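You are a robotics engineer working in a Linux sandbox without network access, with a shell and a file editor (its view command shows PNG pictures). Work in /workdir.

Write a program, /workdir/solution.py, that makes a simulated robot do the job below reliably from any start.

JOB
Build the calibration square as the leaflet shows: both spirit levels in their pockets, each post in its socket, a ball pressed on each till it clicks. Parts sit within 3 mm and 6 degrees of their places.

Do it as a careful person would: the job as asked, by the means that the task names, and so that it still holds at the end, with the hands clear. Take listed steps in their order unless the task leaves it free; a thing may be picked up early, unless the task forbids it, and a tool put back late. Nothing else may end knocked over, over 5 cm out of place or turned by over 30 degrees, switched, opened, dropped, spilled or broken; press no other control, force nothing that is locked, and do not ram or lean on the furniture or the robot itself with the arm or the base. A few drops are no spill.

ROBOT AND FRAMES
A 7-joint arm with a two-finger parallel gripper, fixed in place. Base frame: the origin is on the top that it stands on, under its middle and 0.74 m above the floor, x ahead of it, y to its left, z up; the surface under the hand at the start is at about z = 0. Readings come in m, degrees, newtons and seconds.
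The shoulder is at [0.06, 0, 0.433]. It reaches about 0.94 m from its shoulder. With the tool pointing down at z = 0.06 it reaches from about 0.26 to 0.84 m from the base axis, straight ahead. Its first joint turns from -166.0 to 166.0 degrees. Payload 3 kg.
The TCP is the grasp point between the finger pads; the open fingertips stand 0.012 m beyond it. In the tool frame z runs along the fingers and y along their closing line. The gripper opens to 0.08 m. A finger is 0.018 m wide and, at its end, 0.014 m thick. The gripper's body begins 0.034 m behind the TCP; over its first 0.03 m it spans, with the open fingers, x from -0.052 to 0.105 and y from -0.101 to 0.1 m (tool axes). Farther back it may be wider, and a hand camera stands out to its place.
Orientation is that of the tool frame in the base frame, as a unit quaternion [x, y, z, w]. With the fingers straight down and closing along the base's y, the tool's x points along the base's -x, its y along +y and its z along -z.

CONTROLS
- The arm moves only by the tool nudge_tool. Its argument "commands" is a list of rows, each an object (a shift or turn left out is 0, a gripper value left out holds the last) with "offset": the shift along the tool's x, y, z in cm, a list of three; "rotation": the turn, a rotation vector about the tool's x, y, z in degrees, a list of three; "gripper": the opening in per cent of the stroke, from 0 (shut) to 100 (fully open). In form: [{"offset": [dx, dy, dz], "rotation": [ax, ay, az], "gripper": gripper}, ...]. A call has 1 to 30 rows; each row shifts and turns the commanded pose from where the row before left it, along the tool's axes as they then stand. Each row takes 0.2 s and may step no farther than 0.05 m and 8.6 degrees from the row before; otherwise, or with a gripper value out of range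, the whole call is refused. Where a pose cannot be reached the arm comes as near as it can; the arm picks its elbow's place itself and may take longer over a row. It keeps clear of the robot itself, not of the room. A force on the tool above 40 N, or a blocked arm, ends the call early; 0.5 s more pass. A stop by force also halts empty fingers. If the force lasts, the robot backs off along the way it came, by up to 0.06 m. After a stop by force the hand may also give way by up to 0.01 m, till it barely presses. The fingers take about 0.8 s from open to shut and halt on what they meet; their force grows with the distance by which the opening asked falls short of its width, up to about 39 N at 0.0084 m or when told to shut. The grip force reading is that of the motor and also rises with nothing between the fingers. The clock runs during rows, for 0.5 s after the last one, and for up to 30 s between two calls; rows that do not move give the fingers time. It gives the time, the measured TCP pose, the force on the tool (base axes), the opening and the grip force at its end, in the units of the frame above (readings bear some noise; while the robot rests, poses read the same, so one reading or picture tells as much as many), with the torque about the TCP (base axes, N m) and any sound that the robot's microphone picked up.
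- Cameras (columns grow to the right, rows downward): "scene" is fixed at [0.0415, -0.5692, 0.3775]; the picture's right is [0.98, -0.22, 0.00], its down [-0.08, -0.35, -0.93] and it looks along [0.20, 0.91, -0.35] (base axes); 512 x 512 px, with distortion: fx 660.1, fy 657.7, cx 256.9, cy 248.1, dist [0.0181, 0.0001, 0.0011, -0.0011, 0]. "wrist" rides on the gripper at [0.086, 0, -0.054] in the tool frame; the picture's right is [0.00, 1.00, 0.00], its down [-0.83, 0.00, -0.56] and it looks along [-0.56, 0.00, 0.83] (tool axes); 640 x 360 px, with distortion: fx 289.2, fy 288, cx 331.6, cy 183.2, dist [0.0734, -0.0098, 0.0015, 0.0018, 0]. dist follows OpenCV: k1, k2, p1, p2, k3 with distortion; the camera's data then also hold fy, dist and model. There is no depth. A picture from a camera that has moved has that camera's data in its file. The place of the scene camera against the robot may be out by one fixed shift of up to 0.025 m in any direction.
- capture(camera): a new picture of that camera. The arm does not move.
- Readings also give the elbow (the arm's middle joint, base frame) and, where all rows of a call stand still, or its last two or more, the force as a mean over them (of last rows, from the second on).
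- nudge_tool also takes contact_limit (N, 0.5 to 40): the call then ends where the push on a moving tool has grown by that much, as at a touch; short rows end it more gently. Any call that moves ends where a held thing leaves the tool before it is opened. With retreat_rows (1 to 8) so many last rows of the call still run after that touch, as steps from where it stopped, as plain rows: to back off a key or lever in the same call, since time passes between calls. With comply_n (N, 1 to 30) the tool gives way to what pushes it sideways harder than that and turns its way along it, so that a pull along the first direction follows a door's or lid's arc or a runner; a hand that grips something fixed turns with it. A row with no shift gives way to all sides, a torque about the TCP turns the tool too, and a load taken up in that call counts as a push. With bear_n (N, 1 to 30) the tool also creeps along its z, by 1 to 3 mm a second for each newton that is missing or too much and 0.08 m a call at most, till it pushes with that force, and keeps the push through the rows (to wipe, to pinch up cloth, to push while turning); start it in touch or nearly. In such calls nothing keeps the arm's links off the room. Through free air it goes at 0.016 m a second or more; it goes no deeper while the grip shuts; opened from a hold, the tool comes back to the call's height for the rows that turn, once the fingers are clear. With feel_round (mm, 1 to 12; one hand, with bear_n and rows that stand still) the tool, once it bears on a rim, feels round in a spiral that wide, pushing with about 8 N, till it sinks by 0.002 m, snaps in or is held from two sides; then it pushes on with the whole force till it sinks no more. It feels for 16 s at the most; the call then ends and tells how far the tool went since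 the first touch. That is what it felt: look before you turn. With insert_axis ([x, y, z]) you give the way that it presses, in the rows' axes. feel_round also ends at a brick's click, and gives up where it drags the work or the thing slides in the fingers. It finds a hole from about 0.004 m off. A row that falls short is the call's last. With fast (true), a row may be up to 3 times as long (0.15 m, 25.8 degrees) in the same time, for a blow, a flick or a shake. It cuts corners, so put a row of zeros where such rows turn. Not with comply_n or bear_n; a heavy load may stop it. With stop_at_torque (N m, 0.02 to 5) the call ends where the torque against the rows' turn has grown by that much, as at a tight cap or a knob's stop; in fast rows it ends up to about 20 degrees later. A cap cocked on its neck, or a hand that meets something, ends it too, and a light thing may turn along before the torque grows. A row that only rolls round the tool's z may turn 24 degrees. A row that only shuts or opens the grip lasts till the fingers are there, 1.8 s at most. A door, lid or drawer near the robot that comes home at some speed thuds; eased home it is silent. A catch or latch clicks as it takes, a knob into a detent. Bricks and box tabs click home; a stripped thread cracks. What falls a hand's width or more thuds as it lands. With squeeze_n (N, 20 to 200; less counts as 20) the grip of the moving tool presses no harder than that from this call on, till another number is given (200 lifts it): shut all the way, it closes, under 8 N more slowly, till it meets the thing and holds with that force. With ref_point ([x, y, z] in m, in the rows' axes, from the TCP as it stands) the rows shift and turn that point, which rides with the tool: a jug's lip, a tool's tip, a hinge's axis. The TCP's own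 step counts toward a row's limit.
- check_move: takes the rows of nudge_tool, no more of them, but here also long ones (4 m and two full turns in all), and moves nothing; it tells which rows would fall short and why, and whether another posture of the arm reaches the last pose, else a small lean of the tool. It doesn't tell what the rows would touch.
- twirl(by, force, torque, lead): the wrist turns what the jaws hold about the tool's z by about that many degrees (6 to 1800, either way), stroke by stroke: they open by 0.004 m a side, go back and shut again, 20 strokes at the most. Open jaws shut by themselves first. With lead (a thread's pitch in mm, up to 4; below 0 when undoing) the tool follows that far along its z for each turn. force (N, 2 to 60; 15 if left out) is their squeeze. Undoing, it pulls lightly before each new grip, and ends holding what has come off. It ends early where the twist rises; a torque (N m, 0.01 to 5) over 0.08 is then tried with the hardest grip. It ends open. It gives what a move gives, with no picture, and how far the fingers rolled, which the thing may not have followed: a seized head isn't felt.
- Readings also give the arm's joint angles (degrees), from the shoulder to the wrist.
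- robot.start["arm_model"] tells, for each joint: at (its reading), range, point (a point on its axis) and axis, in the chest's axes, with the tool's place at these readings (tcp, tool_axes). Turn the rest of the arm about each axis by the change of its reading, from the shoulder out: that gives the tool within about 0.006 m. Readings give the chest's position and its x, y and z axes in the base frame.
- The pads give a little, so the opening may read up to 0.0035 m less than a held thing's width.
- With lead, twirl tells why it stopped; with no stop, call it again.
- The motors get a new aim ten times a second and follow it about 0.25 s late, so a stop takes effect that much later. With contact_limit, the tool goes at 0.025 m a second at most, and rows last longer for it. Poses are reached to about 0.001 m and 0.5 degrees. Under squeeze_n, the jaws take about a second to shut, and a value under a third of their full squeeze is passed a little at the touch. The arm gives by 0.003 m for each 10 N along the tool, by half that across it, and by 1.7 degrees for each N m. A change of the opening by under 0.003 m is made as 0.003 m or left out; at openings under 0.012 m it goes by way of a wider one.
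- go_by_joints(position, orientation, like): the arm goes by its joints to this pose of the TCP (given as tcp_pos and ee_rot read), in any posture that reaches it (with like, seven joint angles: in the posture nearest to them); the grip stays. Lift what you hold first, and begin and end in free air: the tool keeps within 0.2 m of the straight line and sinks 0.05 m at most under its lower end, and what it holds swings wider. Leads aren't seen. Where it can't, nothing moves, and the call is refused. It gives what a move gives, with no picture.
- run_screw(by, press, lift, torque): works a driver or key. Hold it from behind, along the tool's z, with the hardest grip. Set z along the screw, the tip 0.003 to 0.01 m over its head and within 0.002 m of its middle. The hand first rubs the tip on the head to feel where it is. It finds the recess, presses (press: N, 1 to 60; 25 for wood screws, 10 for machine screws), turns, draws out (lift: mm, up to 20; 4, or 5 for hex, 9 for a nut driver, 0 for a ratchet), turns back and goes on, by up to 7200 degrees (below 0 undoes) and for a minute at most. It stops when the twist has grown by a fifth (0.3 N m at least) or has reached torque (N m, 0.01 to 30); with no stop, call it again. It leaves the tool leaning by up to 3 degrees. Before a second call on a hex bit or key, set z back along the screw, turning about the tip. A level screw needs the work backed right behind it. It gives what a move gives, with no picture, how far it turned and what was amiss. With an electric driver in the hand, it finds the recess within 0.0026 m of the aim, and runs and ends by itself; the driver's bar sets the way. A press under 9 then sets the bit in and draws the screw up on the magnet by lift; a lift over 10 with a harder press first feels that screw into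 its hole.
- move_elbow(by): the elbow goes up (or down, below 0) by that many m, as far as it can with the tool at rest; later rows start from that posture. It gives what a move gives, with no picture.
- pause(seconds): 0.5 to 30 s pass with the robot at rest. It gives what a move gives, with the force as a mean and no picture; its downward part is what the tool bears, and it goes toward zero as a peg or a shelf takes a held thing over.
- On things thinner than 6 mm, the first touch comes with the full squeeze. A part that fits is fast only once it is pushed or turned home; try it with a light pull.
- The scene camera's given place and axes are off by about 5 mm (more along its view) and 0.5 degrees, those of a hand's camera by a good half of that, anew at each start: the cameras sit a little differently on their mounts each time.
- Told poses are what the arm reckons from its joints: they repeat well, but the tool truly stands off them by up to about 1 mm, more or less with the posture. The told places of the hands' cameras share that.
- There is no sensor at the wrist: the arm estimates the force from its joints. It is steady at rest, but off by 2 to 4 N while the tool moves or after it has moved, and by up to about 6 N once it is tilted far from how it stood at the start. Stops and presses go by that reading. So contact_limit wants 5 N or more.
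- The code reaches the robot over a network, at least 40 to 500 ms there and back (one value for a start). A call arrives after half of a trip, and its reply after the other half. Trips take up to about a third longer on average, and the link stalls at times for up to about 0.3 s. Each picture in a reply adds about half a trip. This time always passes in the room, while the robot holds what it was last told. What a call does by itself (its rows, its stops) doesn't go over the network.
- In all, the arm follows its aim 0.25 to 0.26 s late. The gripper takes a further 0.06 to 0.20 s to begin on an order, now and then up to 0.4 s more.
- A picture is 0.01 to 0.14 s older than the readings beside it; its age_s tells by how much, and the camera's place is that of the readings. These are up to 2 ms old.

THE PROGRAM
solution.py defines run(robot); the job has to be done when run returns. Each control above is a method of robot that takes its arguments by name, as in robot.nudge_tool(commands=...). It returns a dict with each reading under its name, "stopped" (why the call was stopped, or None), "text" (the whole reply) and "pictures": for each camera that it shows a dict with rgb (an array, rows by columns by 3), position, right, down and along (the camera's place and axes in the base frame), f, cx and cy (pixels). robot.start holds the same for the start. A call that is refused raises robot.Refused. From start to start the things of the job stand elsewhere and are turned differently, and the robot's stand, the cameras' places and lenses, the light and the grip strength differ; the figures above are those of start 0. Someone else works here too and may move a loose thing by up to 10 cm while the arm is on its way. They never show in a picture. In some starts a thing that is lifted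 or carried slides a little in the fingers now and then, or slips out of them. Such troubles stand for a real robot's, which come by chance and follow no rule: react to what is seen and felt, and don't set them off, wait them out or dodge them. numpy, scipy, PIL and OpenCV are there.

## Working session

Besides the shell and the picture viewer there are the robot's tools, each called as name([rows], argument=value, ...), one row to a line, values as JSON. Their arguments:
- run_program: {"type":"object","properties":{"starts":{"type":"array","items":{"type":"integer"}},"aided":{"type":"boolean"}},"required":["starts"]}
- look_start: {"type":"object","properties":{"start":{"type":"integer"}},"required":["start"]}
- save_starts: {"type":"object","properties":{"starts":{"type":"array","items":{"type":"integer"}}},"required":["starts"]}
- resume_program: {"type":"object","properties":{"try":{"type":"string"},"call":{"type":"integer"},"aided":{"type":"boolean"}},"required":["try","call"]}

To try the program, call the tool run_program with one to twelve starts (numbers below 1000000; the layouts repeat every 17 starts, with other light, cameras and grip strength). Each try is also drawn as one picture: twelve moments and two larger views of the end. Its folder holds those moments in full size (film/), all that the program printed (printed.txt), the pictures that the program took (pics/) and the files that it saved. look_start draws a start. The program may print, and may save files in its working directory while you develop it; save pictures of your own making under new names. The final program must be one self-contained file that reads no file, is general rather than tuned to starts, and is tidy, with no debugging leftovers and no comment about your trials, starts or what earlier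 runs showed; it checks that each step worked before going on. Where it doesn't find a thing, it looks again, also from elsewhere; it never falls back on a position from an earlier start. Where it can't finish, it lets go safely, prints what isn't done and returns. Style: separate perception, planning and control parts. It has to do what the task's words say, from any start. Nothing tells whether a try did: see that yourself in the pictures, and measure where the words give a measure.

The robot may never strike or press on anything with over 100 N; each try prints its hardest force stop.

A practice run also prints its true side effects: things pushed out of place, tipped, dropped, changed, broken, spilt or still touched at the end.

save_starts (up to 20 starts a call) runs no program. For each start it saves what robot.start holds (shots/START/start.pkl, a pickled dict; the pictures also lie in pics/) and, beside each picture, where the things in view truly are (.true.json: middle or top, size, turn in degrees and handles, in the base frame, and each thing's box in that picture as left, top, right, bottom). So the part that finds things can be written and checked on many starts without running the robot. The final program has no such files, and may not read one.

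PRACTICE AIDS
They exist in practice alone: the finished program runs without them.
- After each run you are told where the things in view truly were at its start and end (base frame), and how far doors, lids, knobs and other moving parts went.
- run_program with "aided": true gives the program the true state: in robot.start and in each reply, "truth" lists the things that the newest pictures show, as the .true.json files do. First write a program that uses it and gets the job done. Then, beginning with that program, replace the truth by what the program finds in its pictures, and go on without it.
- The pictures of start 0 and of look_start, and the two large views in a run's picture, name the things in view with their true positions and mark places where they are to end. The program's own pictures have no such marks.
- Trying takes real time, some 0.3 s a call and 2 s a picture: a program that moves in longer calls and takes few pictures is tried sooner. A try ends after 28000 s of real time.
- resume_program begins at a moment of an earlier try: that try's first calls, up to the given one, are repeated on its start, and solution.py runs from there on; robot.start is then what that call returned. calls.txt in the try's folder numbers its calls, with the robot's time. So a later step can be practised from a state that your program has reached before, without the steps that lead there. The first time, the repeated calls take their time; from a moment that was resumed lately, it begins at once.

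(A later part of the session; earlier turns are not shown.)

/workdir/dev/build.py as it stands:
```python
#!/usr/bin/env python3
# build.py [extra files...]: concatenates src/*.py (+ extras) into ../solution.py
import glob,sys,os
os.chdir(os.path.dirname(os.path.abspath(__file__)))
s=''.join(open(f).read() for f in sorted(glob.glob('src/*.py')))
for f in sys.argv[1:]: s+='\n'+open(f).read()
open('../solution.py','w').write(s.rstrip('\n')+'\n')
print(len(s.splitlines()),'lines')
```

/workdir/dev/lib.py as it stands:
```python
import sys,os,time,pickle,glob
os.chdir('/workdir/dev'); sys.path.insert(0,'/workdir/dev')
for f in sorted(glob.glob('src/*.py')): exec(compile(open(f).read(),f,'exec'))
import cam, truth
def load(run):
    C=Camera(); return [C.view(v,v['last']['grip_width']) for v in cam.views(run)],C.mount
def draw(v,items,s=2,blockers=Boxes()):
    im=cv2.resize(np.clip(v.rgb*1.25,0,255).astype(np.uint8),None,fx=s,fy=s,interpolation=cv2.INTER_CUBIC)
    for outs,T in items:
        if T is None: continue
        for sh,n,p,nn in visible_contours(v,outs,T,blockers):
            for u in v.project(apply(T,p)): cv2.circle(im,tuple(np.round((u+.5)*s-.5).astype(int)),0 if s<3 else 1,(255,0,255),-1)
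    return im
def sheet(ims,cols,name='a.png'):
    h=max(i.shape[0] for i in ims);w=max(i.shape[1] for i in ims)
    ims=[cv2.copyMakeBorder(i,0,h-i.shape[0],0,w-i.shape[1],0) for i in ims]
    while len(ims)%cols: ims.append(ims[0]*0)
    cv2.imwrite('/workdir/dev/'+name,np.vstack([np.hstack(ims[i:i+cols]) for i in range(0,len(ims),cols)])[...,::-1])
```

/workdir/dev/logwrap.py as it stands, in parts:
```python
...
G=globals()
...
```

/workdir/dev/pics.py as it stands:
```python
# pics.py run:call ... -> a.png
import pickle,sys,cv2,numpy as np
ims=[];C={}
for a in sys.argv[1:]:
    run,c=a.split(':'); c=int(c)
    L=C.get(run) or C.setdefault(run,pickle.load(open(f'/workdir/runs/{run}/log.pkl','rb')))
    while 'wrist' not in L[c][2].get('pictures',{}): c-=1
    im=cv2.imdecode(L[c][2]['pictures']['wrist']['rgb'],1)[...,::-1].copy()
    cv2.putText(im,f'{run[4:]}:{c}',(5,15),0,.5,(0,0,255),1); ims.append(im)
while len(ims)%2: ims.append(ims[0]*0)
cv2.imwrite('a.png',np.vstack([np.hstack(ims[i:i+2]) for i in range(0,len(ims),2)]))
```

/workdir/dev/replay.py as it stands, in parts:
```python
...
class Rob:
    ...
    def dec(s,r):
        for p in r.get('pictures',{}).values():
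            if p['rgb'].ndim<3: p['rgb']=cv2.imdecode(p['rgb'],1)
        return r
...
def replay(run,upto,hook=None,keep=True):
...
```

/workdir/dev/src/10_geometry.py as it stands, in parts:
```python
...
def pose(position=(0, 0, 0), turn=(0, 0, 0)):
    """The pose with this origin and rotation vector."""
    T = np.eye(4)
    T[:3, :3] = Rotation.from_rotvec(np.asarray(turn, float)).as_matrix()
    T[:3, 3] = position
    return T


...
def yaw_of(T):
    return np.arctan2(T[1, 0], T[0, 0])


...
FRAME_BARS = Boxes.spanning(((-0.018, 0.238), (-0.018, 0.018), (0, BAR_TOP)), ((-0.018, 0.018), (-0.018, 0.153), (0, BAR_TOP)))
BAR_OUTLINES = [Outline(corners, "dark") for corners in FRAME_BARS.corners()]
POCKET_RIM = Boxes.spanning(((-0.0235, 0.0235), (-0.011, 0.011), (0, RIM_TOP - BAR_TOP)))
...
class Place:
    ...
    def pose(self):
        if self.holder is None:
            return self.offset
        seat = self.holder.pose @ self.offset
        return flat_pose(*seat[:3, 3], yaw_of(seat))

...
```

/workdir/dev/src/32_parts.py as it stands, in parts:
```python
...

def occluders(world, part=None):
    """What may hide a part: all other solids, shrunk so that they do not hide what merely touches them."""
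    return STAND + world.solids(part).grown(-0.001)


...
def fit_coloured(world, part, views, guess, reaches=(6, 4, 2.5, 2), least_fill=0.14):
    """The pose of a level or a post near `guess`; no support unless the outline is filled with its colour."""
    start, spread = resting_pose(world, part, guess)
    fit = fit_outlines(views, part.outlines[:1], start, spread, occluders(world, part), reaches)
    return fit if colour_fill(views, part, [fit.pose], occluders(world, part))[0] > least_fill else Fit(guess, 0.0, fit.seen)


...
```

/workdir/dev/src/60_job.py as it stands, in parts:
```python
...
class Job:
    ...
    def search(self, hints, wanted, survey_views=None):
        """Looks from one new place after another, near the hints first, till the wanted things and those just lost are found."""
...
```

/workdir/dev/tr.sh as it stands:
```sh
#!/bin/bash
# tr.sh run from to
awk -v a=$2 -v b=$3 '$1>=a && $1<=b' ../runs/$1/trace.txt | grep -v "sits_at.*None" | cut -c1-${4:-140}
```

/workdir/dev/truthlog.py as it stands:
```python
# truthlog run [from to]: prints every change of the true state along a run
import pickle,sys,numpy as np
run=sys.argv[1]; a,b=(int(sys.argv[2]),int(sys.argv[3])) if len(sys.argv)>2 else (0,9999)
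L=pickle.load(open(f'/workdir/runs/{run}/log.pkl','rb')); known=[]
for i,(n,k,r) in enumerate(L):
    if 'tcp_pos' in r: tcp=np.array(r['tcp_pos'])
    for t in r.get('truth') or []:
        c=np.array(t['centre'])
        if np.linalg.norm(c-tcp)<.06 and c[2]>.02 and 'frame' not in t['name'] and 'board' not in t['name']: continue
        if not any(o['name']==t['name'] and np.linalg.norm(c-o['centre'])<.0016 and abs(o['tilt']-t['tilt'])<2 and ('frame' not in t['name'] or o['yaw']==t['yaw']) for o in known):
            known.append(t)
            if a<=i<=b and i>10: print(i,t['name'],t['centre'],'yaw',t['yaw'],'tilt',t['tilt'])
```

```bash
cd /workdir/dev; bash tr.sh 027_start82 186 240 130 | head -34; python calls.py 027_start82 204 208 | cut -c1-200; bash tr.sh 027_start85 94 101 130; python pics.py 027_start82:204 027_start85:100
```

```text
 187 track green post n3 sup 0.93 seen 0.97 d [ 0.2  0.3 -0.4] turn [0.2 0.1 0. ] 
 190 fit_hold sup 0.89 seen 0.49 d [-0.4  0.4 -0.2] turn [ 0.3 -0.7 -0. ] 
 190 take done width 11.9 
 200 fit_hold sup 1.00 seen 0.48 d [0. 0. 0.] turn [ 0.   0.1 -0.1] 
 201 track frame n1 sup 0.91 seen 0.19 d [-0.9 -0.5 -1.1] turn [0.  0.  0.2] 
 203 fit_hold sup 1.00 seen 0.48 d [-0. -0.  0.] turn [ 0.   0.  -0.1] 
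 203 track frame n2 sup 0.83 seen 0.19 d [ 0.  -0.6 -0.2] turn [0.  0.  0.2] 
 205 fit_hold sup 1.00 seen 0.48 d [ 0.  -0.   0.1] turn [ 0.   0.3 -0.1] 
 205 track frame n3 sup 0.71 seen 0.19 d [ 0.1 -0.7 -0. ] turn [0.  0.  0.2] 
 208 feel_round None 
 208 _insert SETBACK the green post did not go in
 208 put SETBACK the green post did not go in
 213 fit_hold sup 0.93 seen 0.70 d [-3.5 -0.9 15.1] turn [ 0.9 -1.5 -0. ] 
 215 fit_hold sup 0.92 seen 0.70 d [-0.2  0.  -0.1] turn [ 0.1 -0.6 -0. ] 
 217 fit_hold sup 0.95 seen 0.70 d [-0.1  0.1 -0.1] turn [-0.1 -0.3 -0. ] 
 217 update_world 4 views missing [] (2s)
 224 fit_hold sup 0.91 seen 0.70 d [0.  0.2 0. ] turn [-0.2  0.1 -0.1] 
 225 track frame n1 sup 0.80 seen 0.30 d [ 0.3 -1.9 -0.7] turn [0.  0.  0.6] 
 227 fit_hold sup 0.94 seen 0.70 d [-0.  -0.1  0. ] turn [ 0.1 -0.  -0. ] 
 227 track frame n2 sup 0.74 seen 0.29 d [-0.5  2.2  0.2] turn [ 0.   0.  -0.6] 
 229 fit_hold sup 0.94 seen 0.70 d [0. 0. 0.] turn [-0. -0. -0.] 
 229 track frame n3 sup 0.65 seen 0.28 d [-0.1  0.7  0.6] turn [ 0.   0.  -0.2] 
 230 _insert off [ 1.   0.3 -0.5] F [-0.5  1.   1.9] 
 233 put done green post c0.0 at [0.512 0.228 0.083] yaw -127 tilt 2 open 19 rise 2 -> the green post 
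 233 plan_pick ball c0.1 at [0.679 0.134 0.015] yaw -165 tilt 8 open 27 rise 8 -> None (3s)
 237 track ball n1 sup 0.69 seen 1.00 d [0.5 1.5 0. ] turn [0. 0. 0.] 
 239 track ball n2 sup 0.60 seen 1.00 d [-0.1 -0.2 -0.3] turn [0. 0. 0.] 
204 nudge_tool 2 rows sum [ -0.52  -0.5  -18.19] lim 10.0 grip None tcp [513.6 227.5  88.8] F [0.5, 0.7, 0.4] w 0.0119 t 297.0  
205 capture tool [513.4  228.33  88.25]
206 nudge_tool 18 rows sum [ -0.63   0.23 -26.97] lim 6.0 grip None tcp [513.9 228.   83. ] F [0.2, 0.5, 1.0] w 0.0108 t 299.4 stopped in row 6: the force on the tool changed by as much as was asked; 
207 nudge_tool 1 rows sum [ 0. -0. -1.] lim None grip None tcp [514. 228.  83.] F [-0.4, 0.2, 3.4] w 0.0108 t 300.2  
208 nudge_tool 5 rows sum [0. 0. 0.] lim None grip None tcp [510.7 230.1  82.2] F [3.0, -7.4, 3.6] w 0.011 t 317.0  

  95 fit_hold sup 0.84 seen 0.60 d [ 5.3 -0.2 -0.1] turn [ 1.  -0.9 -1.2] 
  95 take done width 14.2 
 100 fit_hold sup 1.00 seen 0.58 d [-4.  -0.   2.8] turn [-0.3  2.4  0.1] 
 100 is_gone frame 
 100 forget frame 
 100 put SETBACK the frame is no longer where it was
```

View /workdir/dev/a.png

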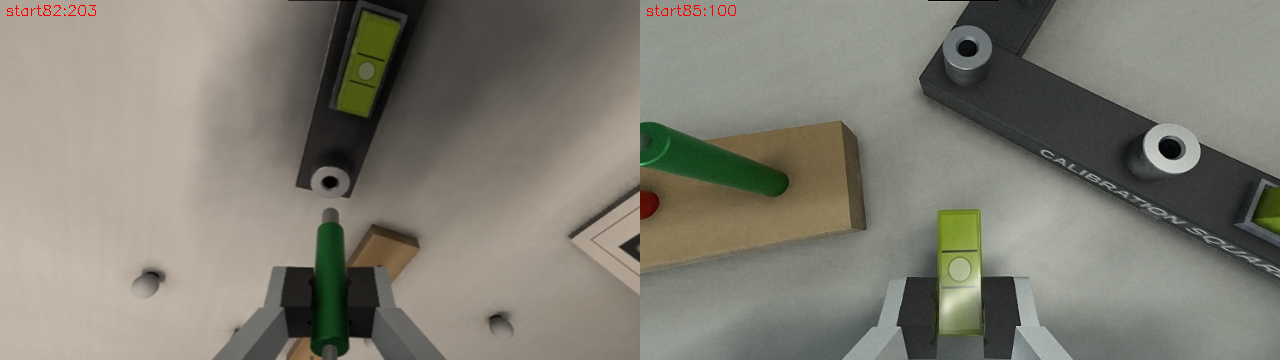

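```bash
cd /workdir/dev; python calls.py 027_start85 96 100 | cut -c1-200; cat > q7.py <<'E'
from lib import *
import replay as R_,io,contextlib
def hook(G,R):
    old=G['is_gone']
    def ig(w,t,v):
        r=old(w,t,v)
        if r and t is w.frame:
            f=G['refit'](w,t,[v],t.pose); b=G['fit_outlines']([v],G['BAR_OUTLINES'],t.pose,[0.003,0.003,0,0,0,0.02],G['occluders'](w,t))
            sys.stderr.write(str((R.i,f.support,f.seen,b.support,b.seen,t.pose[:3,3],np.degrees(yaw_of(t.pose)),v.mount))+'\n')
            sheet([draw(v,[(t.outlines+BAR_OUTLINES,t.pose),(w.post_board.outlines,w.post_board.pose)])],1)
        return r
    G['is_gone']=ig
with contextlib.redirect_stdout(io.StringIO()): G,J,V,L=R_.replay('027_start85',101,hook,False)
print(L[100][2]['pictures']['wrist'].get('age_s'))
E
OMP_NUM_THREADS=1 python q7.py
```

```text
96 go_by_joints  tcp [261.7 160.5  59. ] F [-1.1, 0.1, -1.1] w 0.0142 t 166.6  
97 go_by_joints  tcp [277.5 307.2 103.2] F [1.6, 0.5, 0.1] w 0.0142 t 168.4  
98 go_by_joints  tcp [180.7 490.7 199.9] F [2.6, -1.1, -0.1] w 0.0142 t 170.3  
99 go_by_joints  tcp [181.7 490.   51. ] F [0.9, -0.4, -0.1] w 0.0142 t 171.8  
100 capture tool [182.61 490.1   50.72]

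0.038(100, 0.21052631578947367, np.float64(0.35901162790697677), 0.36419753086419754, np.float64(0.50625), array([0.2785, 0.4286, 0.0003]), np.float64(-151.47194440167488), array([ 0.0038, -0.0007,  0.0042, -0.0053,  0.0051, -0.0003]))
```

View /workdir/dev/a.png

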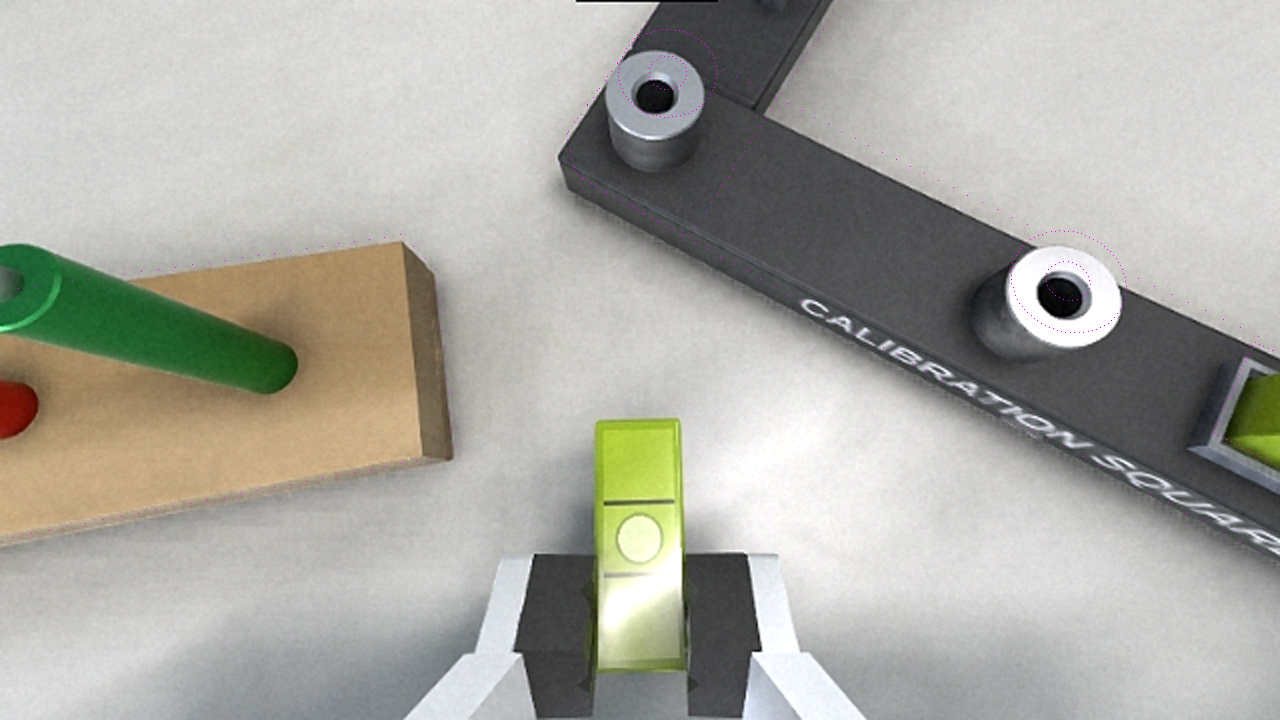

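```bash
cd /workdir/dev; cat ../runs/02[5-7]*/trace.txt | grep -c "put done"; cat ../runs/02[5-7]*/trace.txt | grep -c "feel_round"; cat ../runs/02[5-7]*/trace.txt | grep SETBACK | grep -v "_insert SET" | sed 's/.*SETBACK//; s/red\|green\|blue\|yellow//' | cut -c1-70 | sort | uniq -c | sort -rn; python - <<'E'
import glob,re,numpy as np
D=[]
for f in glob.glob('/workdir/runs/02[5-7]*/trace.txt'):
    for l in open(f):
        m=re.search(r'track frame n(\d) sup (\S+) seen (\S+) d \[(.*?)\] turn \[(.*?)\]',l)
        if m: D.append([int(m[1]),float(m[2]),np.linalg.norm(np.array(m[4].split(),float)[:2]),abs(float(m[5].split()[2]))])
D=np.array(D)
for n in (1,2,3): print(n,np.percentile(D[D[:,0]==n,1:],[2,50,90,98,100],axis=0).T.round(2).tolist())
E
```

```text
333
41
     21  the ball is turned otherwise than it seemed
     15  there is no free route
     13  the robot refused: it found no way there; nothing moved
      5  the spirit level is no longer where it was
      5  the arm stopped on its way: the held thing left the tool; the command
      4  the ball is no longer where it was
      4  the arm cannot go down here
      3  the frame is no longer where it was
      3  the  post slipped out of the fingers
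      1  things lie otherwise than planned
      1  the spirit level slipped out of the fingers
      1  the spirit level does not seem to sit right
      1  the ball slipped out of the fingers
      1  the  post is no longer where it was
      1  the  post does not seem to sit right
      1  the  post did not go in
1 [[0.46, 0.84, 0.98, 1.0, 1.0], [0.14, 0.73, 1.84, 3.48, 5.33], [0.0, 0.1, 0.4, 1.16, 2.2]]
2 [[0.4, 0.8, 0.96, 0.99, 1.0], [0.0, 0.14, 0.36, 0.93, 2.26], [0.0, 0.0, 0.1, 0.3, 0.6]]
3 [[0.44, 0.77, 0.9, 0.98, 1.0], [0.0, 0.1, 0.32, 0.64, 0.9], [0.0, 0.0, 0.1, 0.2, 0.3]]
```

```bash
cd /workdir/dev; python build.py logwrap.py
```

```text
2317 lines
```

run_program(starts=[77,68,88,89,90,91,92,93,94,95,96,97], aided=true)

```text
start 77: the program ran to its end; ended at 836 s after 508 calls; force stops 0; side effects: none; picture: runs/028_start77/film.png
truly, at the start (base frame, m): calibration frame middle [0.479, 0.268, 0.016], turned 115.0 degrees; spirit level middle [0.432, -0.149, 0.008], turned 67.0 degrees; spirit level middle [0.371, 0.112, 0.008], turned 48.0 degrees; red post middle [0.642, 0.417, 0.032], turned -167.0 degrees; yellow post middle [0.739, 0.439, 0.052], turned -167.0 degrees; green post middle [0.593, 0.405, 0.042], turned -167.0 degrees; blue post middle [0.691, 0.428, 0.062], turned -167.0 degrees; marker ball middle [0.255, -0.084, 0.01], turned 5.0 degrees; marker ball middle [0.582, 0.063, 0.01], turned 117.0 degrees; marker ball middle [0.276, -0.035, 0.01], turned -66.0 degrees; marker ball middle [0.395, 0.025, 0.01], turned 147.0 degrees
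truly, at the end (base frame, m): calibration frame middle [0.479, 0.268, 0.016], turned 115.0 degrees; spirit level middle [0.525, 0.168, 0.026], turned -155.0 degrees; spirit level middle [0.52, 0.34, 0.026], turned -65.0 degrees; red post middle [0.587, 0.198, 0.044], turned -8.0 degrees; yellow post middle [0.547, 0.283, 0.064], turned 14.0 degrees; green post middle [0.493, 0.397, 0.054], turned -21.0 degrees; blue post middle [0.465, 0.14, 0.074], turned 111.0 degrees; marker ball middle [0.465, 0.14, 0.132], turned 57.0 degrees; marker ball middle [0.547, 0.283, 0.112], turned 22.0 degrees; marker ball middle [0.493, 0.397, 0.092], turned -26.0 degrees; marker ball middle [0.587, 0.198, 0.072], turned 127.0 degrees; post board middle [0.667, 0.421, 0.01], turned -167.0 degrees
At the ball on the blue post: the ball slipped out of the fingers.
At the ball on the blue post: the ball is turned otherwise than it seemed.
real 1121 s cpu 199 s calls 509

start 68: the program ran to its end; ended at 1169 s after 751 calls; force stops 0; side effects: none; picture: runs/028_start68/film.png
truly, at the start (base frame, m): calibration frame middle [0.214, 0.32, 0.016], turned -150.0 degrees; spirit level middle [0.158, 0.09, 0.008], turned 156.0 degrees; spirit level middle [0.228, 0.13, 0.008], turned 123.0 degrees; red post middle [0.282, 0.583, 0.032], turned -110.0 degrees; yellow post middle [0.316, 0.677, 0.052], turned -110.0 degrees; green post middle [0.265, 0.536, 0.042], turned -110.0 degrees; blue post middle [0.299, 0.63, 0.062], turned -110.0 degrees; marker ball middle [0.344, -0.079, 0.01], turned 83.0 degrees; marker ball middle [0.27, -0.127, 0.01], turned -97.0 degrees; marker ball middle [0.207, -0.027, 0.01], turned -175.0 degrees; marker ball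 middle [0.374, 0.046, 0.01], turned 158.0 degrees; leaflet middle [0.535, 0.384, 0.133], turned -87.0 degrees; ball board middle [0.3, 0.04, 0.009], turned -90.0 degrees
truly, at the end (base frame, m): calibration frame middle [0.214, 0.32, 0.016], turned -150.0 degrees; spirit level middle [0.1, 0.093, 0.008], turned 157.0 degrees; spirit level middle [0.139, 0.355, 0.026], turned -150.0 degrees; red post middle [0.276, 0.434, 0.044], turned 95.0 degrees; yellow post middle [0.193, 0.386, 0.064], turned -123.0 degrees; green post middle [0.085, 0.324, 0.054], turned -112.0 degrees; blue post middle [0.343, 0.317, 0.074], turned 117.0 degrees; marker ball middle [0.085, 0.324, 0.092], turned -143.0 degrees; marker ball middle [0.193, 0.386, 0.112], turned -37.0 degrees; marker ball middle [0.343, 0.317, 0.132], turned -145.0 degrees; marker ball middle [0.276, 0.434, 0.072], turned -23.0 degrees; post board middle [0.29, 0.606, 0.01], turned -110.0 degrees
At the level in the short arm: the arm cannot go down here.
At the level in the short arm: the spirit level is no longer where it was.
At the level in the short arm: no part for it is in reach.
At the level in the short arm: no part for it is in reach.
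At the level in the short arm: no part for it is in reach.
At the level in the short arm: no part for it is in reach.
At the yellow post: the yellow post slipped out of the fingers.
At the level in the short arm: no part for it is in reach.
At the level in the short arm: no part for it is in reach.
At the level in the short arm: no part for it is in reach.
At the level in the short arm: no part for it is in reach.
At the level in the short arm: no part for it is in reach.
At the level in the short arm: no part for it is in reach.
At the level in the short arm: no part for it is in reach.
Not done: the level in the short arm.
real 1293 s cpu 219 s calls 752

start 88: the program ran to its end; ended at 662 s after 410 calls; force stops 0; side effects: none; picture: runs/028_start88/film.png
truly, at the start (base frame, m): calibration frame middle [0.102, -0.267, 0.016], turned -163.0 degrees; spirit level middle [0.062, -0.704, 0.008], turned -143.0 degrees; spirit level middle [0.159, -0.63, 0.008], turned -110.0 degrees; red post middle [0.287, -0.028, 0.032], turned -122.0 degrees; yellow post middle [0.34, 0.057, 0.052], turned -122.0 degrees; green post middle [0.261, -0.07, 0.042], turned -122.0 degrees; blue post middle [0.314, 0.015, 0.062], turned -122.0 degrees; marker ball middle [0.322, -0.268, 0.01], turned 86.0 degrees; marker ball middle [0.245, -0.645, 0.01], turned -118.0 degrees; marker ball middle [0.251, -0.719, 0.01], turned -177.0 degrees; marker ball middle [0.375, -0.359, 0.01], turned -33.0 degrees; leaflet middle [0.53, -0.289, 0.133], turned -88.0 degrees; post board middle [0.301, -0.006, 0.01], turned -122.0 degrees
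truly, at the end (base frame, m): calibration frame middle [0.102, -0.267, 0.016], turned -163.0 degrees; spirit level middle [0.207, -0.235, 0.026], turned 107.0 degrees; spirit level middle [0.036, -0.217, 0.026], turned 17.0 degrees; red post middle [0.187, -0.169, 0.044], turned -91.0 degrees; yellow post middle [0.096, -0.198, 0.064], turned 152.0 degrees; green post middle [-0.023, -0.235, 0.054], turned 151.0 degrees; blue post middle [0.227, -0.298, 0.074], turned 179.0 degrees; marker ball middle [0.187, -0.169, 0.072], turned 71.0 degrees; marker ball middle [-0.023, -0.235, 0.092], turned 64.0 degrees; marker ball middle [0.096, -0.198, 0.112], turned -69.0 degrees; marker ball middle [0.227, -0.298, 0.132], turned -91.0 degrees; ball board middle [0.3, -0.61, 0.009], turned -90.0 degrees; leaflet middle [0.53, -0.289, 0.133], turned -88.0 degrees
real 810 s cpu 86 s calls 411

start 89: the program ran to its end; ended at 649 s after 363 calls; force stops 0; side effects: none; picture: runs/028_start89/film.png
truly, at the start (base frame, m): calibration frame middle [0.49, 0.286, 0.016], turned -105.0 degrees; spirit level middle [0.04, 0.327, 0.008], turned -44.0 degrees; spirit level middle [0.148, 0.306, 0.008], turned -172.0 degrees; red post middle [0.784, 0.273, 0.032], turned 148.0 degrees; yellow post middle [0.869, 0.22, 0.052], turned 148.0 degrees; green post middle [0.742, 0.299, 0.042], turned 148.0 degrees; blue post middle [0.827, 0.247, 0.062], turned 148.0 degrees; marker ball middle [0.297, 0.331, 0.01], turned 164.0 degrees; marker ball middle [0.283, 0.28, 0.01], turned 74.0 degrees; marker ball middle [0.117, 0.267, 0.01], turned 34.0 degrees; marker ball middle [0.271, 0.209, 0.01], turned -23.0 degrees; leaflet middle [0.59, -0.053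, 0.133], turned 168.0 degrees; ball board middle [0.19, 0.15, 0.009], turned 180.0 degrees
truly, at the end (base frame, m): calibration frame middle [0.49, 0.286, 0.016], turned -105.0 degrees; spirit level middle [0.413, 0.257, 0.026], turned -105.0 degrees; spirit level middle [0.52, 0.392, 0.026], turned -15.0 degrees; red post middle [0.455, 0.41, 0.044], turned 11.0 degrees; yellow post middle [0.429, 0.319, 0.064], turned 12.0 degrees; green post middle [0.396, 0.198, 0.054], turned 70.0 degrees; blue post middle [0.585, 0.374, 0.074], turned -18.0 degrees; marker ball middle [0.455, 0.41, 0.072], turned 13.0 degrees; marker ball middle [0.396, 0.198, 0.092], turned 178.0 degrees; marker ball middle [0.585, 0.374, 0.132], turned -73.0 degrees; marker ball middle [0.429, 0.319, 0.112], turned 21.0 degrees; leaflet middle [0.59, -0.053, 0.133], turned 168.0 degrees; post board middle [0.806, 0.259, 0.01], turned 148.0 degrees
real 793 s cpu 65 s calls 364

start 90: the program ran to its end; ended at 777 s after 497 calls; force stops 0; side effects: none; picture: runs/028_start90/film.png
truly, at the start (base frame, m): calibration frame middle [0.532, -0.18, 0.016], turned 98.0 degrees; spirit level middle [0.233, -0.23, 0.008], turned 38.0 degrees; spirit level middle [0.242, -0.117, 0.008], turned -135.0 degrees; red post middle [0.774, -0.187, 0.032], turned -155.0 degrees; yellow post middle [0.865, -0.145, 0.052], turned -155.0 degrees; green post middle [0.729, -0.208, 0.042], turned -155.0 degrees; blue post middle [0.82, -0.166, 0.062], turned -155.0 degrees; marker ball middle [0.103, -0.27, 0.01], turned 119.0 degrees; marker ball middle [0.183, -0.237, 0.01], turned -121.0 degrees; marker ball middle [0.363, -0.375, 0.009], turned -140.0 degrees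; marker ball middle [0.133, -0.371, 0.01], turned -12.0 degrees; ball board middle [0.283, -0.324, 0.009], turned -175.0 degrees; leaflet middle [0.52, -0.486, 0.133], turned 179.0 degrees
truly, at the end (base frame, m): calibration frame middle [0.532, -0.18, 0.016], turned 98.0 degrees; spirit level middle [0.592, -0.123, 0.026], turned -83.0 degrees; spirit level middle [0.547, -0.289, 0.026], turned -172.0 degrees; red post middle [0.614, -0.28, 0.044], turned -57.0 degrees; yellow post middle [0.601, -0.186, 0.064], turned -11.0 degrees; green post middle [0.584, -0.062, 0.054], turned 48.0 degrees; blue post middle [0.48, -0.298, 0.074], turned 2.0 degrees; marker ball middle [0.614, -0.28, 0.072], turned 112.0 degrees; marker ball middle [0.584, -0.062, 0.092], turned -52.0 degrees; marker ball middle [0.48, -0.298, 0.132], turned -74.0 degrees; marker ball middle [0.601, -0.186, 0.112], turned 101.0 degrees; post board middle [0.797, -0.176, 0.01], turned -155.0 degrees
At the ball on the red post: the ball is no longer where it was.
real 986 s cpu 145 s calls 498

start 91: the program ran to its end; ended at 1434 s after 880 calls; force stops 0; side effects: square post1 on the floor; picture: runs/028_start91/film.png
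truly, at the start (base frame, m): calibration frame middle [0.501, 0.084, 0.016], turned -133.0 degrees; spirit level middle [0.163, -0.189, 0.008], turned 147.0 degrees; spirit level middle [0.291, 0.005, 0.008], turned -91.0 degrees; red post middle [0.675, 0.308, 0.032], turned -159.0 degrees; yellow post middle [0.768, 0.344, 0.052], turned -159.0 degrees; green post middle [0.628, 0.29, 0.042], turned -159.0 degrees; blue post middle [0.722, 0.326, 0.062], turned -159.0 degrees; marker ball middle [0.243, -0.231, 0.01], turned 24.0 degrees; marker ball middle [0.201, -0.148, 0.01], turned 49.0 degrees; marker ball middle [0.29, 0.05, 0.01], turned -61.0 degrees; marker ball middle [0.388, -0.098, 0.022], turned -158.0 degrees; ball board middle [0.341, -0.134, 0.009], turned -128.0 degrees; leaflet middle [0.668, -0.059, 0.133], turned -138.0 degrees
truly, at the end (base frame, m): calibration frame middle [0.501, 0.084, 0.016], turned -133.0 degrees; spirit level middle [0.419, 0.095, 0.026], turned -133.0 degrees; spirit level middle [0.577, 0.164, 0.026], turned 137.0 degrees; red post middle [0.527, 0.21, 0.044], turned 67.0 degrees; green post middle [0.377, 0.05, 0.054], turned 57.0 degrees; blue post middle [0.625, 0.118, 0.074], turned -125.0 degrees; marker ball middle [0.527, 0.21, 0.072], turned 161.0 degrees; marker ball middle [0.201, -0.148, 0.01], turned 49.0 degrees; marker ball middle [0.377, 0.05, 0.092], turned -44.0 degrees; marker ball middle [0.625, 0.118, 0.132], turned 128.0 degrees; leaflet middle [0.668, -0.059, 0.133], turned -138.0 degrees; ball board middle [0.341, -0.134, 0.009], turned -128.0 degrees; post board middle [0.699, 0.316, 0.01], turned -158.0 degrees
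At the yellow post: things lie otherwise than planned.
Backing off: the yellow post slipped out of the fingers.
At the yellow post: no part for it is in reach.
At the yellow post: no part for it is in reach.
At the yellow post: no part for it is in reach.
At the yellow post: no part for it is in reach.
At the green post: the green post slipped out of the fingers.
At the yellow post: no part for it is in reach.
At the yellow post: no part for it is in reach.
At the yellow post: no part for it is in reach.
At the yellow post: no part for it is in reach.
Not done: the yellow post.
Not done: the ball on the yellow post.
real 1485 s cpu 260 s calls 881

start 92: the program ran to its end; ended at 535 s after 356 calls; force stops 0; side effects: none; picture: runs/028_start92/film.png
truly, at the start (base frame, m): calibration frame middle [0.533, 0.27, 0.016], turned -38.0 degrees; spirit level middle [0.441, 0.141, 0.008], turned 65.0 degrees; spirit level middle [0.257, -0.151, 0.008], turned 114.0 degrees; red post middle [0.713, 0.384, 0.032], turned -119.0 degrees; yellow post middle [0.762, 0.472, 0.052], turned -119.0 degrees; green post middle [0.689, 0.341, 0.042], turned -119.0 degrees; blue post middle [0.737, 0.428, 0.062], turned -119.0 degrees; marker ball middle [0.429, -0.056, 0.01], turned 114.0 degrees; marker ball middle [0.534, -0.015, 0.01], turned -132.0 degrees; marker ball middle [0.429, 0.082, 0.01], turned -102.0 degrees; marker ball middle [0.342, 0.16, 0.01], turned 38.0 degrees; ball board middle [0.382, -0.042, 0.009], turned -135.0 degrees; leaflet middle [0.72, -0.054, 0.133], turned -136.0 degrees
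truly, at the end (base frame, m): calibration frame middle [0.533, 0.27, 0.016], turned -38.0 degrees; spirit level middle [0.529, 0.187, 0.026], turned -37.0 degrees; spirit level middle [0.446, 0.337, 0.026], turned -128.0 degrees; red post middle [0.404, 0.284, 0.044], turned 69.0 degrees; yellow post middle [0.48, 0.225, 0.064], turned 40.0 degrees; green post middle [0.579, 0.149, 0.054], turned 55.0 degrees; blue post middle [0.487, 0.39, 0.074], turned 71.0 degrees; marker ball middle [0.48, 0.225, 0.112], turned 31.0 degrees; marker ball middle [0.579, 0.149, 0.092], turned -110.0 degrees; marker ball middle [0.404, 0.284, 0.072], turned 159.0 degrees; marker ball middle [0.487, 0.39, 0.132], turned -28.0 degrees; ball board middle [0.382, -0.042, 0.009], turned -135.0 degrees
real 703 s cpu 62 s calls 357

start 93: the program ran to its end; ended at 756 s after 459 calls; force stops 0; side effects: none; picture: runs/028_start93/film.png
truly, at the start (base frame, m): calibration frame middle [0.473, -0.202, 0.016], turned 101.0 degrees; spirit level middle [0.774, -0.258, 0.008], turned -10.0 degrees; spirit level middle [0.825, -0.341, 0.008], turned 156.0 degrees; red post middle [0.246, -0.21, 0.032], turned -22.0 degrees; yellow post middle [0.153, -0.173, 0.052], turned -22.0 degrees; green post middle [0.292, -0.228, 0.042], turned -22.0 degrees; blue post middle [0.199, -0.191, 0.062], turned -22.0 degrees; marker ball middle [0.827, -0.275, 0.01], turned -106.0 degrees; marker ball middle [0.822, -0.162, 0.01], turned -101.0 degrees; marker ball middle [0.702, -0.051, 0.01], turned 124.0 degrees; marker ball middle [0.707, -0.094, 0.022], turned -121.0 degrees; leaflet middle [0.453, 0.154, 0.133], turned -3.0 degrees; post board middle [0.223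, -0.2, 0.01], turned -22.0 degrees; ball board middle [0.76, -0.1, 0.009], turned 0.0 degrees
truly, at the end (base frame, m): calibration frame middle [0.473, -0.202, 0.016], turned 101.0 degrees; spirit level middle [0.53, -0.142, 0.026], turned 102.0 degrees; spirit level middle [0.494, -0.309, 0.026], turned 11.0 degrees; red post middle [0.561, -0.297, 0.044], turned 3.0 degrees; yellow post middle [0.542, -0.204, 0.064], turned 81.0 degrees; green post middle [0.518, -0.081, 0.054], turned -175.0 degrees; blue post middle [0.428, -0.322, 0.074], turned 2.0 degrees; marker ball middle [0.542, -0.204, 0.112], turned 100.0 degrees; marker ball middle [0.561, -0.297, 0.072], turned -164.0 degrees; marker ball middle [0.428, -0.322, 0.132], turned 160.0 degrees; marker ball middle [0.518, -0.081, 0.092], turned -3.0 degrees; leaflet middle [0.453, 0.154, 0.133], turned -3.0 degrees; post board middle [0.223, -0.2, 0.01], turned -22.0 degrees; ball board middle [0.76, -0.1, 0.009], turned 0.0 degrees
At the ball on the red post: the arm stopped on its way: the held thing left the tool; the commanded pose is now the measured one.
Backing off: the ball slipped out of the fingers.
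At the ball on the blue post: the arm stopped on its way: the held thing left the tool; the commanded pose is now the measured one.
Backing off: the ball slipped out of the fingers.
real 918 s cpu 108 s calls 460

start 94: the program ran to its end; ended at 759 s after 450 calls; force stops 0; side effects: none; picture: runs/028_start94/film.png
truly, at the start (base frame, m): calibration frame middle [0.479, 0.268, 0.016], turned 115.0 degrees; spirit level middle [0.432, -0.149, 0.008], turned 67.0 degrees; spirit level middle [0.371, 0.112, 0.008], turned 48.0 degrees; red post middle [0.642, 0.417, 0.032], turned -167.0 degrees; yellow post middle [0.739, 0.439, 0.052], turned -167.0 degrees; green post middle [0.593, 0.405, 0.042], turned -167.0 degrees; blue post middle [0.691, 0.428, 0.062], turned -167.0 degrees; marker ball middle [0.255, -0.084, 0.01], turned 5.0 degrees; marker ball middle [0.582, 0.063, 0.01], turned 117.0 degrees; marker ball middle [0.276, -0.035, 0.01], turned -66.0 degrees; marker ball middle [0.395, 0.025, 0.01], turned 147.0 degrees; leaflet middle [0.716, 0.012, 0.133], turned -135.0 degrees; ball board middle [0.382, -0.043, 0.009], turned -135.0 degrees; post board middle [0.666, 0.422, 0.01], turned -167.0 degrees
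truly, at the end (base frame, m): calibration frame middle [0.479, 0.268, 0.016], turned 115.0 degrees; spirit level middle [0.525, 0.168, 0.026], turned 25.0 degrees; spirit level middle [0.519, 0.34, 0.026], turned -65.0 degrees; red post middle [0.587, 0.197, 0.044], turned -8.0 degrees; yellow post middle [0.546, 0.283, 0.064], turned 14.0 degrees; green post middle [0.493, 0.397, 0.054], turned 69.0 degrees; blue post middle [0.465, 0.14, 0.074], turned 52.0 degrees; marker ball middle [0.493, 0.397, 0.092], turned 75.0 degrees; marker ball middle [0.546, 0.283, 0.112], turned 21.0 degrees; marker ball middle [0.587, 0.197, 0.072], turned -131.0 degrees; marker ball middle [0.465, 0.14, 0.132], turned -143.0 degrees; ball board middle [0.382, -0.043, 0.009], turned -135.0 degrees
At the ball on the red post: the ball is turned otherwise than it seemed.
At the ball on the blue post: the ball is turned otherwise than it seemed.
real 898 s cpu 87 s calls 451

start 95: the program ran to its end; ended at 545 s after 391 calls; force stops 0; side effects: none; picture: runs/028_start95/film.png
truly, at the start (base frame, m): calibration frame middle [0.588, 0.111, 0.016], turned -92.0 degrees; spirit level middle [0.289, -0.074, 0.008], turned -76.0 degrees; spirit level middle [0.233, 0.196, 0.008], turned 19.0 degrees; red post middle [0.8, 0.128, 0.032], turned 175.0 degrees; yellow post middle [0.899, 0.12, 0.052], turned 175.0 degrees; green post middle [0.75, 0.132, 0.042], turned 175.0 degrees; blue post middle [0.85, 0.124, 0.062], turned 175.0 degrees; marker ball middle [0.372, 0.008, 0.01], turned 151.0 degrees; marker ball middle [0.41, -0.047, 0.01], turned -23.0 degrees; marker ball middle [0.214, 0.067, 0.01], turned 126.0 degrees; marker ball middle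 [0.349, 0.092, 0.01], turned 58.0 degrees; ball board middle [0.24, 0.0, 0.009], turned 180.0 degrees; leaflet middle [0.567, -0.26, 0.133], turned -177.0 degrees; post board middle [0.825, 0.126, 0.01], turned 175.0 degrees
truly, at the end (base frame, m): calibration frame middle [0.588, 0.111, 0.016], turned -92.0 degrees; spirit level middle [0.593, 0.221, 0.026], turned 177.0 degrees; spirit level middle [0.518, 0.066, 0.026], turned -92.0 degrees; red post middle [0.525, 0.223, 0.044], turned 66.0 degrees; yellow post middle [0.521, 0.129, 0.064], turned -6.0 degrees; green post middle [0.517, 0.004, 0.054], turned -81.0 degrees; blue post middle [0.66, 0.219, 0.074], turned 23.0 degrees; marker ball middle [0.525, 0.223, 0.072], turned -121.0 degrees; marker ball middle [0.517, 0.004, 0.092], turned -147.0 degrees; marker ball middle [0.66, 0.219, 0.132], turned 109.0 degrees; marker ball middle [0.521, 0.129, 0.112], turned 41.0 degrees; leaflet middle [0.567, -0.26, 0.133], turned -177.0 degrees; ball board middle [0.24, 0.0, 0.009], turned 180.0 degrees
real 701 s cpu 68 s calls 392

start 96: the program ran to its end; ended at 570 s after 369 calls; force stops 0; side effects: none; picture: runs/028_start96/film.png
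truly, at the start (base frame, m): calibration frame middle [0.394, 0.061, 0.016], turned -165.0 degrees; spirit level middle [0.709, 0.282, 0.008], turned -115.0 degrees; spirit level middle [0.605, 0.083, 0.008], turned 90.0 degrees; yellow post middle [0.07, 0.285, 0.052], turned -14.0 degrees; green post middle [0.216, 0.25, 0.042], turned -14.0 degrees; blue post middle [0.119, 0.273, 0.062], turned -14.0 degrees; marker ball middle [0.798, 0.12, 0.01], turned 48.0 degrees; marker ball middle [0.627, 0.421, 0.022], turned 63.0 degrees; marker ball middle [0.639, 0.166, 0.01], turned 75.0 degrees; marker ball middle [0.688, 0.352, 0.01], turned 172.0 degrees; leaflet middle [0.354, 0.516, 0.133], turned 13.0 degrees; post board middle [0.143, 0.268, 0.01], turned -14.0 degrees; ball board middle [0.702, 0.435, 0.009], turned -2.0 degrees
truly, at the end (base frame, m): calibration frame middle [0.394, 0.061, 0.016], turned -165.0 degrees; spirit level middle [0.33, 0.115, 0.026], turned -165.0 degrees; spirit level middle [0.5, 0.088, 0.026], turned -75.0 degrees; red post middle [0.483, 0.154, 0.044], turned -28.0 degrees; yellow post middle [0.391, 0.13, 0.064], turned -105.0 degrees; green post middle [0.27, 0.099, 0.054], turned -46.0 degrees; blue post middle [0.517, 0.023, 0.074], turned -89.0 degrees; marker ball middle [0.391, 0.13, 0.112], turned -108.0 degrees; marker ball middle [0.517, 0.023, 0.132], turned -18.0 degrees; marker ball middle [0.27, 0.099, 0.092], turned 89.0 degrees; marker ball middle [0.483, 0.154, 0.072], turned 22.0 degrees
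real 723 s cpu 66 s calls 370

start 97: the program ran to its end; ended at 670 s after 426 calls; force stops 0; side effects: none; picture: runs/028_start97/film.png
truly, at the start (base frame, m): calibration frame middle [0.388, 0.15, 0.016], turned -20.0 degrees; spirit level middle [0.391, 0.354, 0.008], turned 22.0 degrees; spirit level middle [0.452, 0.309, 0.008], turned -11.0 degrees; red post middle [0.196, 0.382, 0.032], turned 3.0 degrees; yellow post middle [0.096, 0.376, 0.052], turned 3.0 degrees; green post middle [0.246, 0.385, 0.042], turned 3.0 degrees; blue post middle [0.146, 0.379, 0.062], turned 3.0 degrees; marker ball middle [0.728, 0.39, 0.01], turned -168.0 degrees; marker ball middle [0.635, 0.128, 0.01], turned 148.0 degrees; marker ball middle [0.519, 0.335, 0.01], turned 94.0 degrees; marker ball middle [0.661, 0.362, 0.01], turned 77.0 degrees; ball board middle [0.66, 0.3, 0.009], turned 0.0 degrees
truly, at the end (base frame, m): calibration frame middle [0.388, 0.15, 0.016], turned -20.0 degrees; spirit level middle [0.285, 0.188, 0.026], turned -111.0 degrees; spirit level middle [0.41, 0.07, 0.026], turned 160.0 degrees; red post middle [0.261, 0.124, 0.044], turned 66.0 degrees; yellow post middle [0.351, 0.092, 0.064], turned -157.0 degrees; green post middle [0.468, 0.049, 0.054], turned 135.0 degrees; blue post middle [0.308, 0.251, 0.074], turned 73.0 degrees; marker ball middle [0.308, 0.251, 0.132], turned 52.0 degrees; marker ball middle [0.261, 0.124, 0.072], turned 120.0 degrees; marker ball middle [0.351, 0.092, 0.112], turned 58.0 degrees; marker ball middle [0.468, 0.049, 0.092], turned -63.0 degrees
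At the ball on the red post: the ball did not go in.
real 865 s cpu 71 s calls 427
```

```bash
cd /workdir/dev; grep -n "SETBACK\|plan_pick" ../runs/028_start68/trace.txt | cut -c1-140 | sed -n '1,7p'; python truthlog.py 028_start68 0 130 | tail -5; python calls.py 028_start68 56 70 | cut -c1-150; echo; grep -n "SETBACK" ../runs/028_start91/trace.txt | cut -c1-120; python truthlog.py 028_start91 100 900 | grep post | head -12
```

```text
4:  23 plan_pick spirit level c2.0 at [0.229 0.131 0.02 ] yaw -147 tilt 25 open 48 rise 25 -> None (3s)
18:  53 plan_pick spirit level c6.3 at [0.167 0.087 0.02 ] yaw -178 tilt 36 open 35 rise 36 -> None 
19:  58 take SETBACK the arm cannot go down here
20:  59 plan_pick spirit level c8.4 at [0.172 0.084 0.02 ] yaw 169 tilt 36 open 29 rise 36 -> None 
24:  65 take SETBACK the spirit level is no longer where it was
31: 121 plan_pick None 
38: 171 plan_pick None 
11 post board [0.291, 0.606, 0.01] yaw -110.0 tilt 0
52 spirit level [0.139, 0.355, 0.026] yaw -150.0 tilt 0
64 spirit level [0.1, 0.093, 0.008] yaw 157.0 tilt 0
56 go_by_joints  tcp [231.7  88.5 116.9] F [0.6, 1.2, 2.6] w 0.035 t 97.6  
57 capture tool [230.57  88.19 116.78]
58 check_move would fall short: row 7, 8 (row 7: the arm would meet the robot's body; short by 0.009 m and 0.0 deg
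59 nudge_tool 2 rows sum [1.14 0.44 0.68] lim None grip None tcp [232.8  88.7 117.9] F [-0.5, 0.8, 2.3] w 0.035 t 98.8  
60 nudge_tool 1 rows sum [0. 0. 0.] lim None grip 36.25 tcp [232.6  88.7 117.8] F [-0.5, 0.8, 2.3] w 0.029 t 101.1  
61 go_by_joints  tcp [236.4  72.  117.2] F [-1.1, 1.5, 2.2] w 0.029 t 102.1  
62 capture tool [235.25  71.99 116.91]
63 check_move every row is in reach
64 nudge_tool 6 rows sum [-46.99   8.88 -66.55] lim 10.0 grip None tcp [189.   80.3  50.5] F [-1.6, 1.1, 1.5] w 0.029 t 106.3  
65 capture tool [187.95  80.32  50.3 ]
66 nudge_tool 12 rows sum [48.19 -8.12 66.68] lim None grip None tcp [236.5  73.1 117.1] F [1.1, 1.9, 2.3] w 0.029 t 109.4  
67 go_by_joints  tcp [236.3  73.3 199.4] F [-0.6, 1.5, 1.6] w 0.029 t 110.8  
68 nudge_tool 1 rows sum [0. 0. 0.] lim None grip 100.0 tcp [236.3  73.2 199.4] F [-0.6, 1.4, 1.6] w 0.0801 t 112.0  
69 capture tool [235.35  73.4  199.01]
70 go_by_joints  tcp [274.9 233.6 339.9] F [-0.4, 1.0, 4.0] w 0.0801 t 114.4  


66: 180 put SETBACK things lie otherwise than planned
119: 465 take SETBACK the green post slipped out of the fingers
152 red post [0.527, 0.21, 0.044] yaw 67.0 tilt 0
179 yellow post [0.466, 0.144, 0.094] yaw 5.0 tilt 1
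180 yellow post [0.421, 0.108, 0.041] yaw 132.0 tilt 111
181 yellow post [0.373, 0.274, 0.006] yaw -83.0 tilt 90
182 yellow post [0.318, 0.557, -0.64] yaw 110.0 tilt 51
183 yellow post [0.471, 0.596, -0.581] yaw -31.0 tilt 154
184 yellow post [0.914, 0.676, -0.734] yaw 87.0 tilt 90
401 blue post [0.626, 0.118, 0.074] yaw -125.0 tilt 0
465 green post [0.668, 0.307, 0.029] yaw -47.0 tilt 82
466 green post [0.713, 0.23, 0.006] yaw 108.0 tilt 90
467 green post [0.719, 0.214, 0.006] yaw -72.0 tilt 90
507 green post [0.336, 0.167, 0.014] yaw 30.0 tilt 89
```

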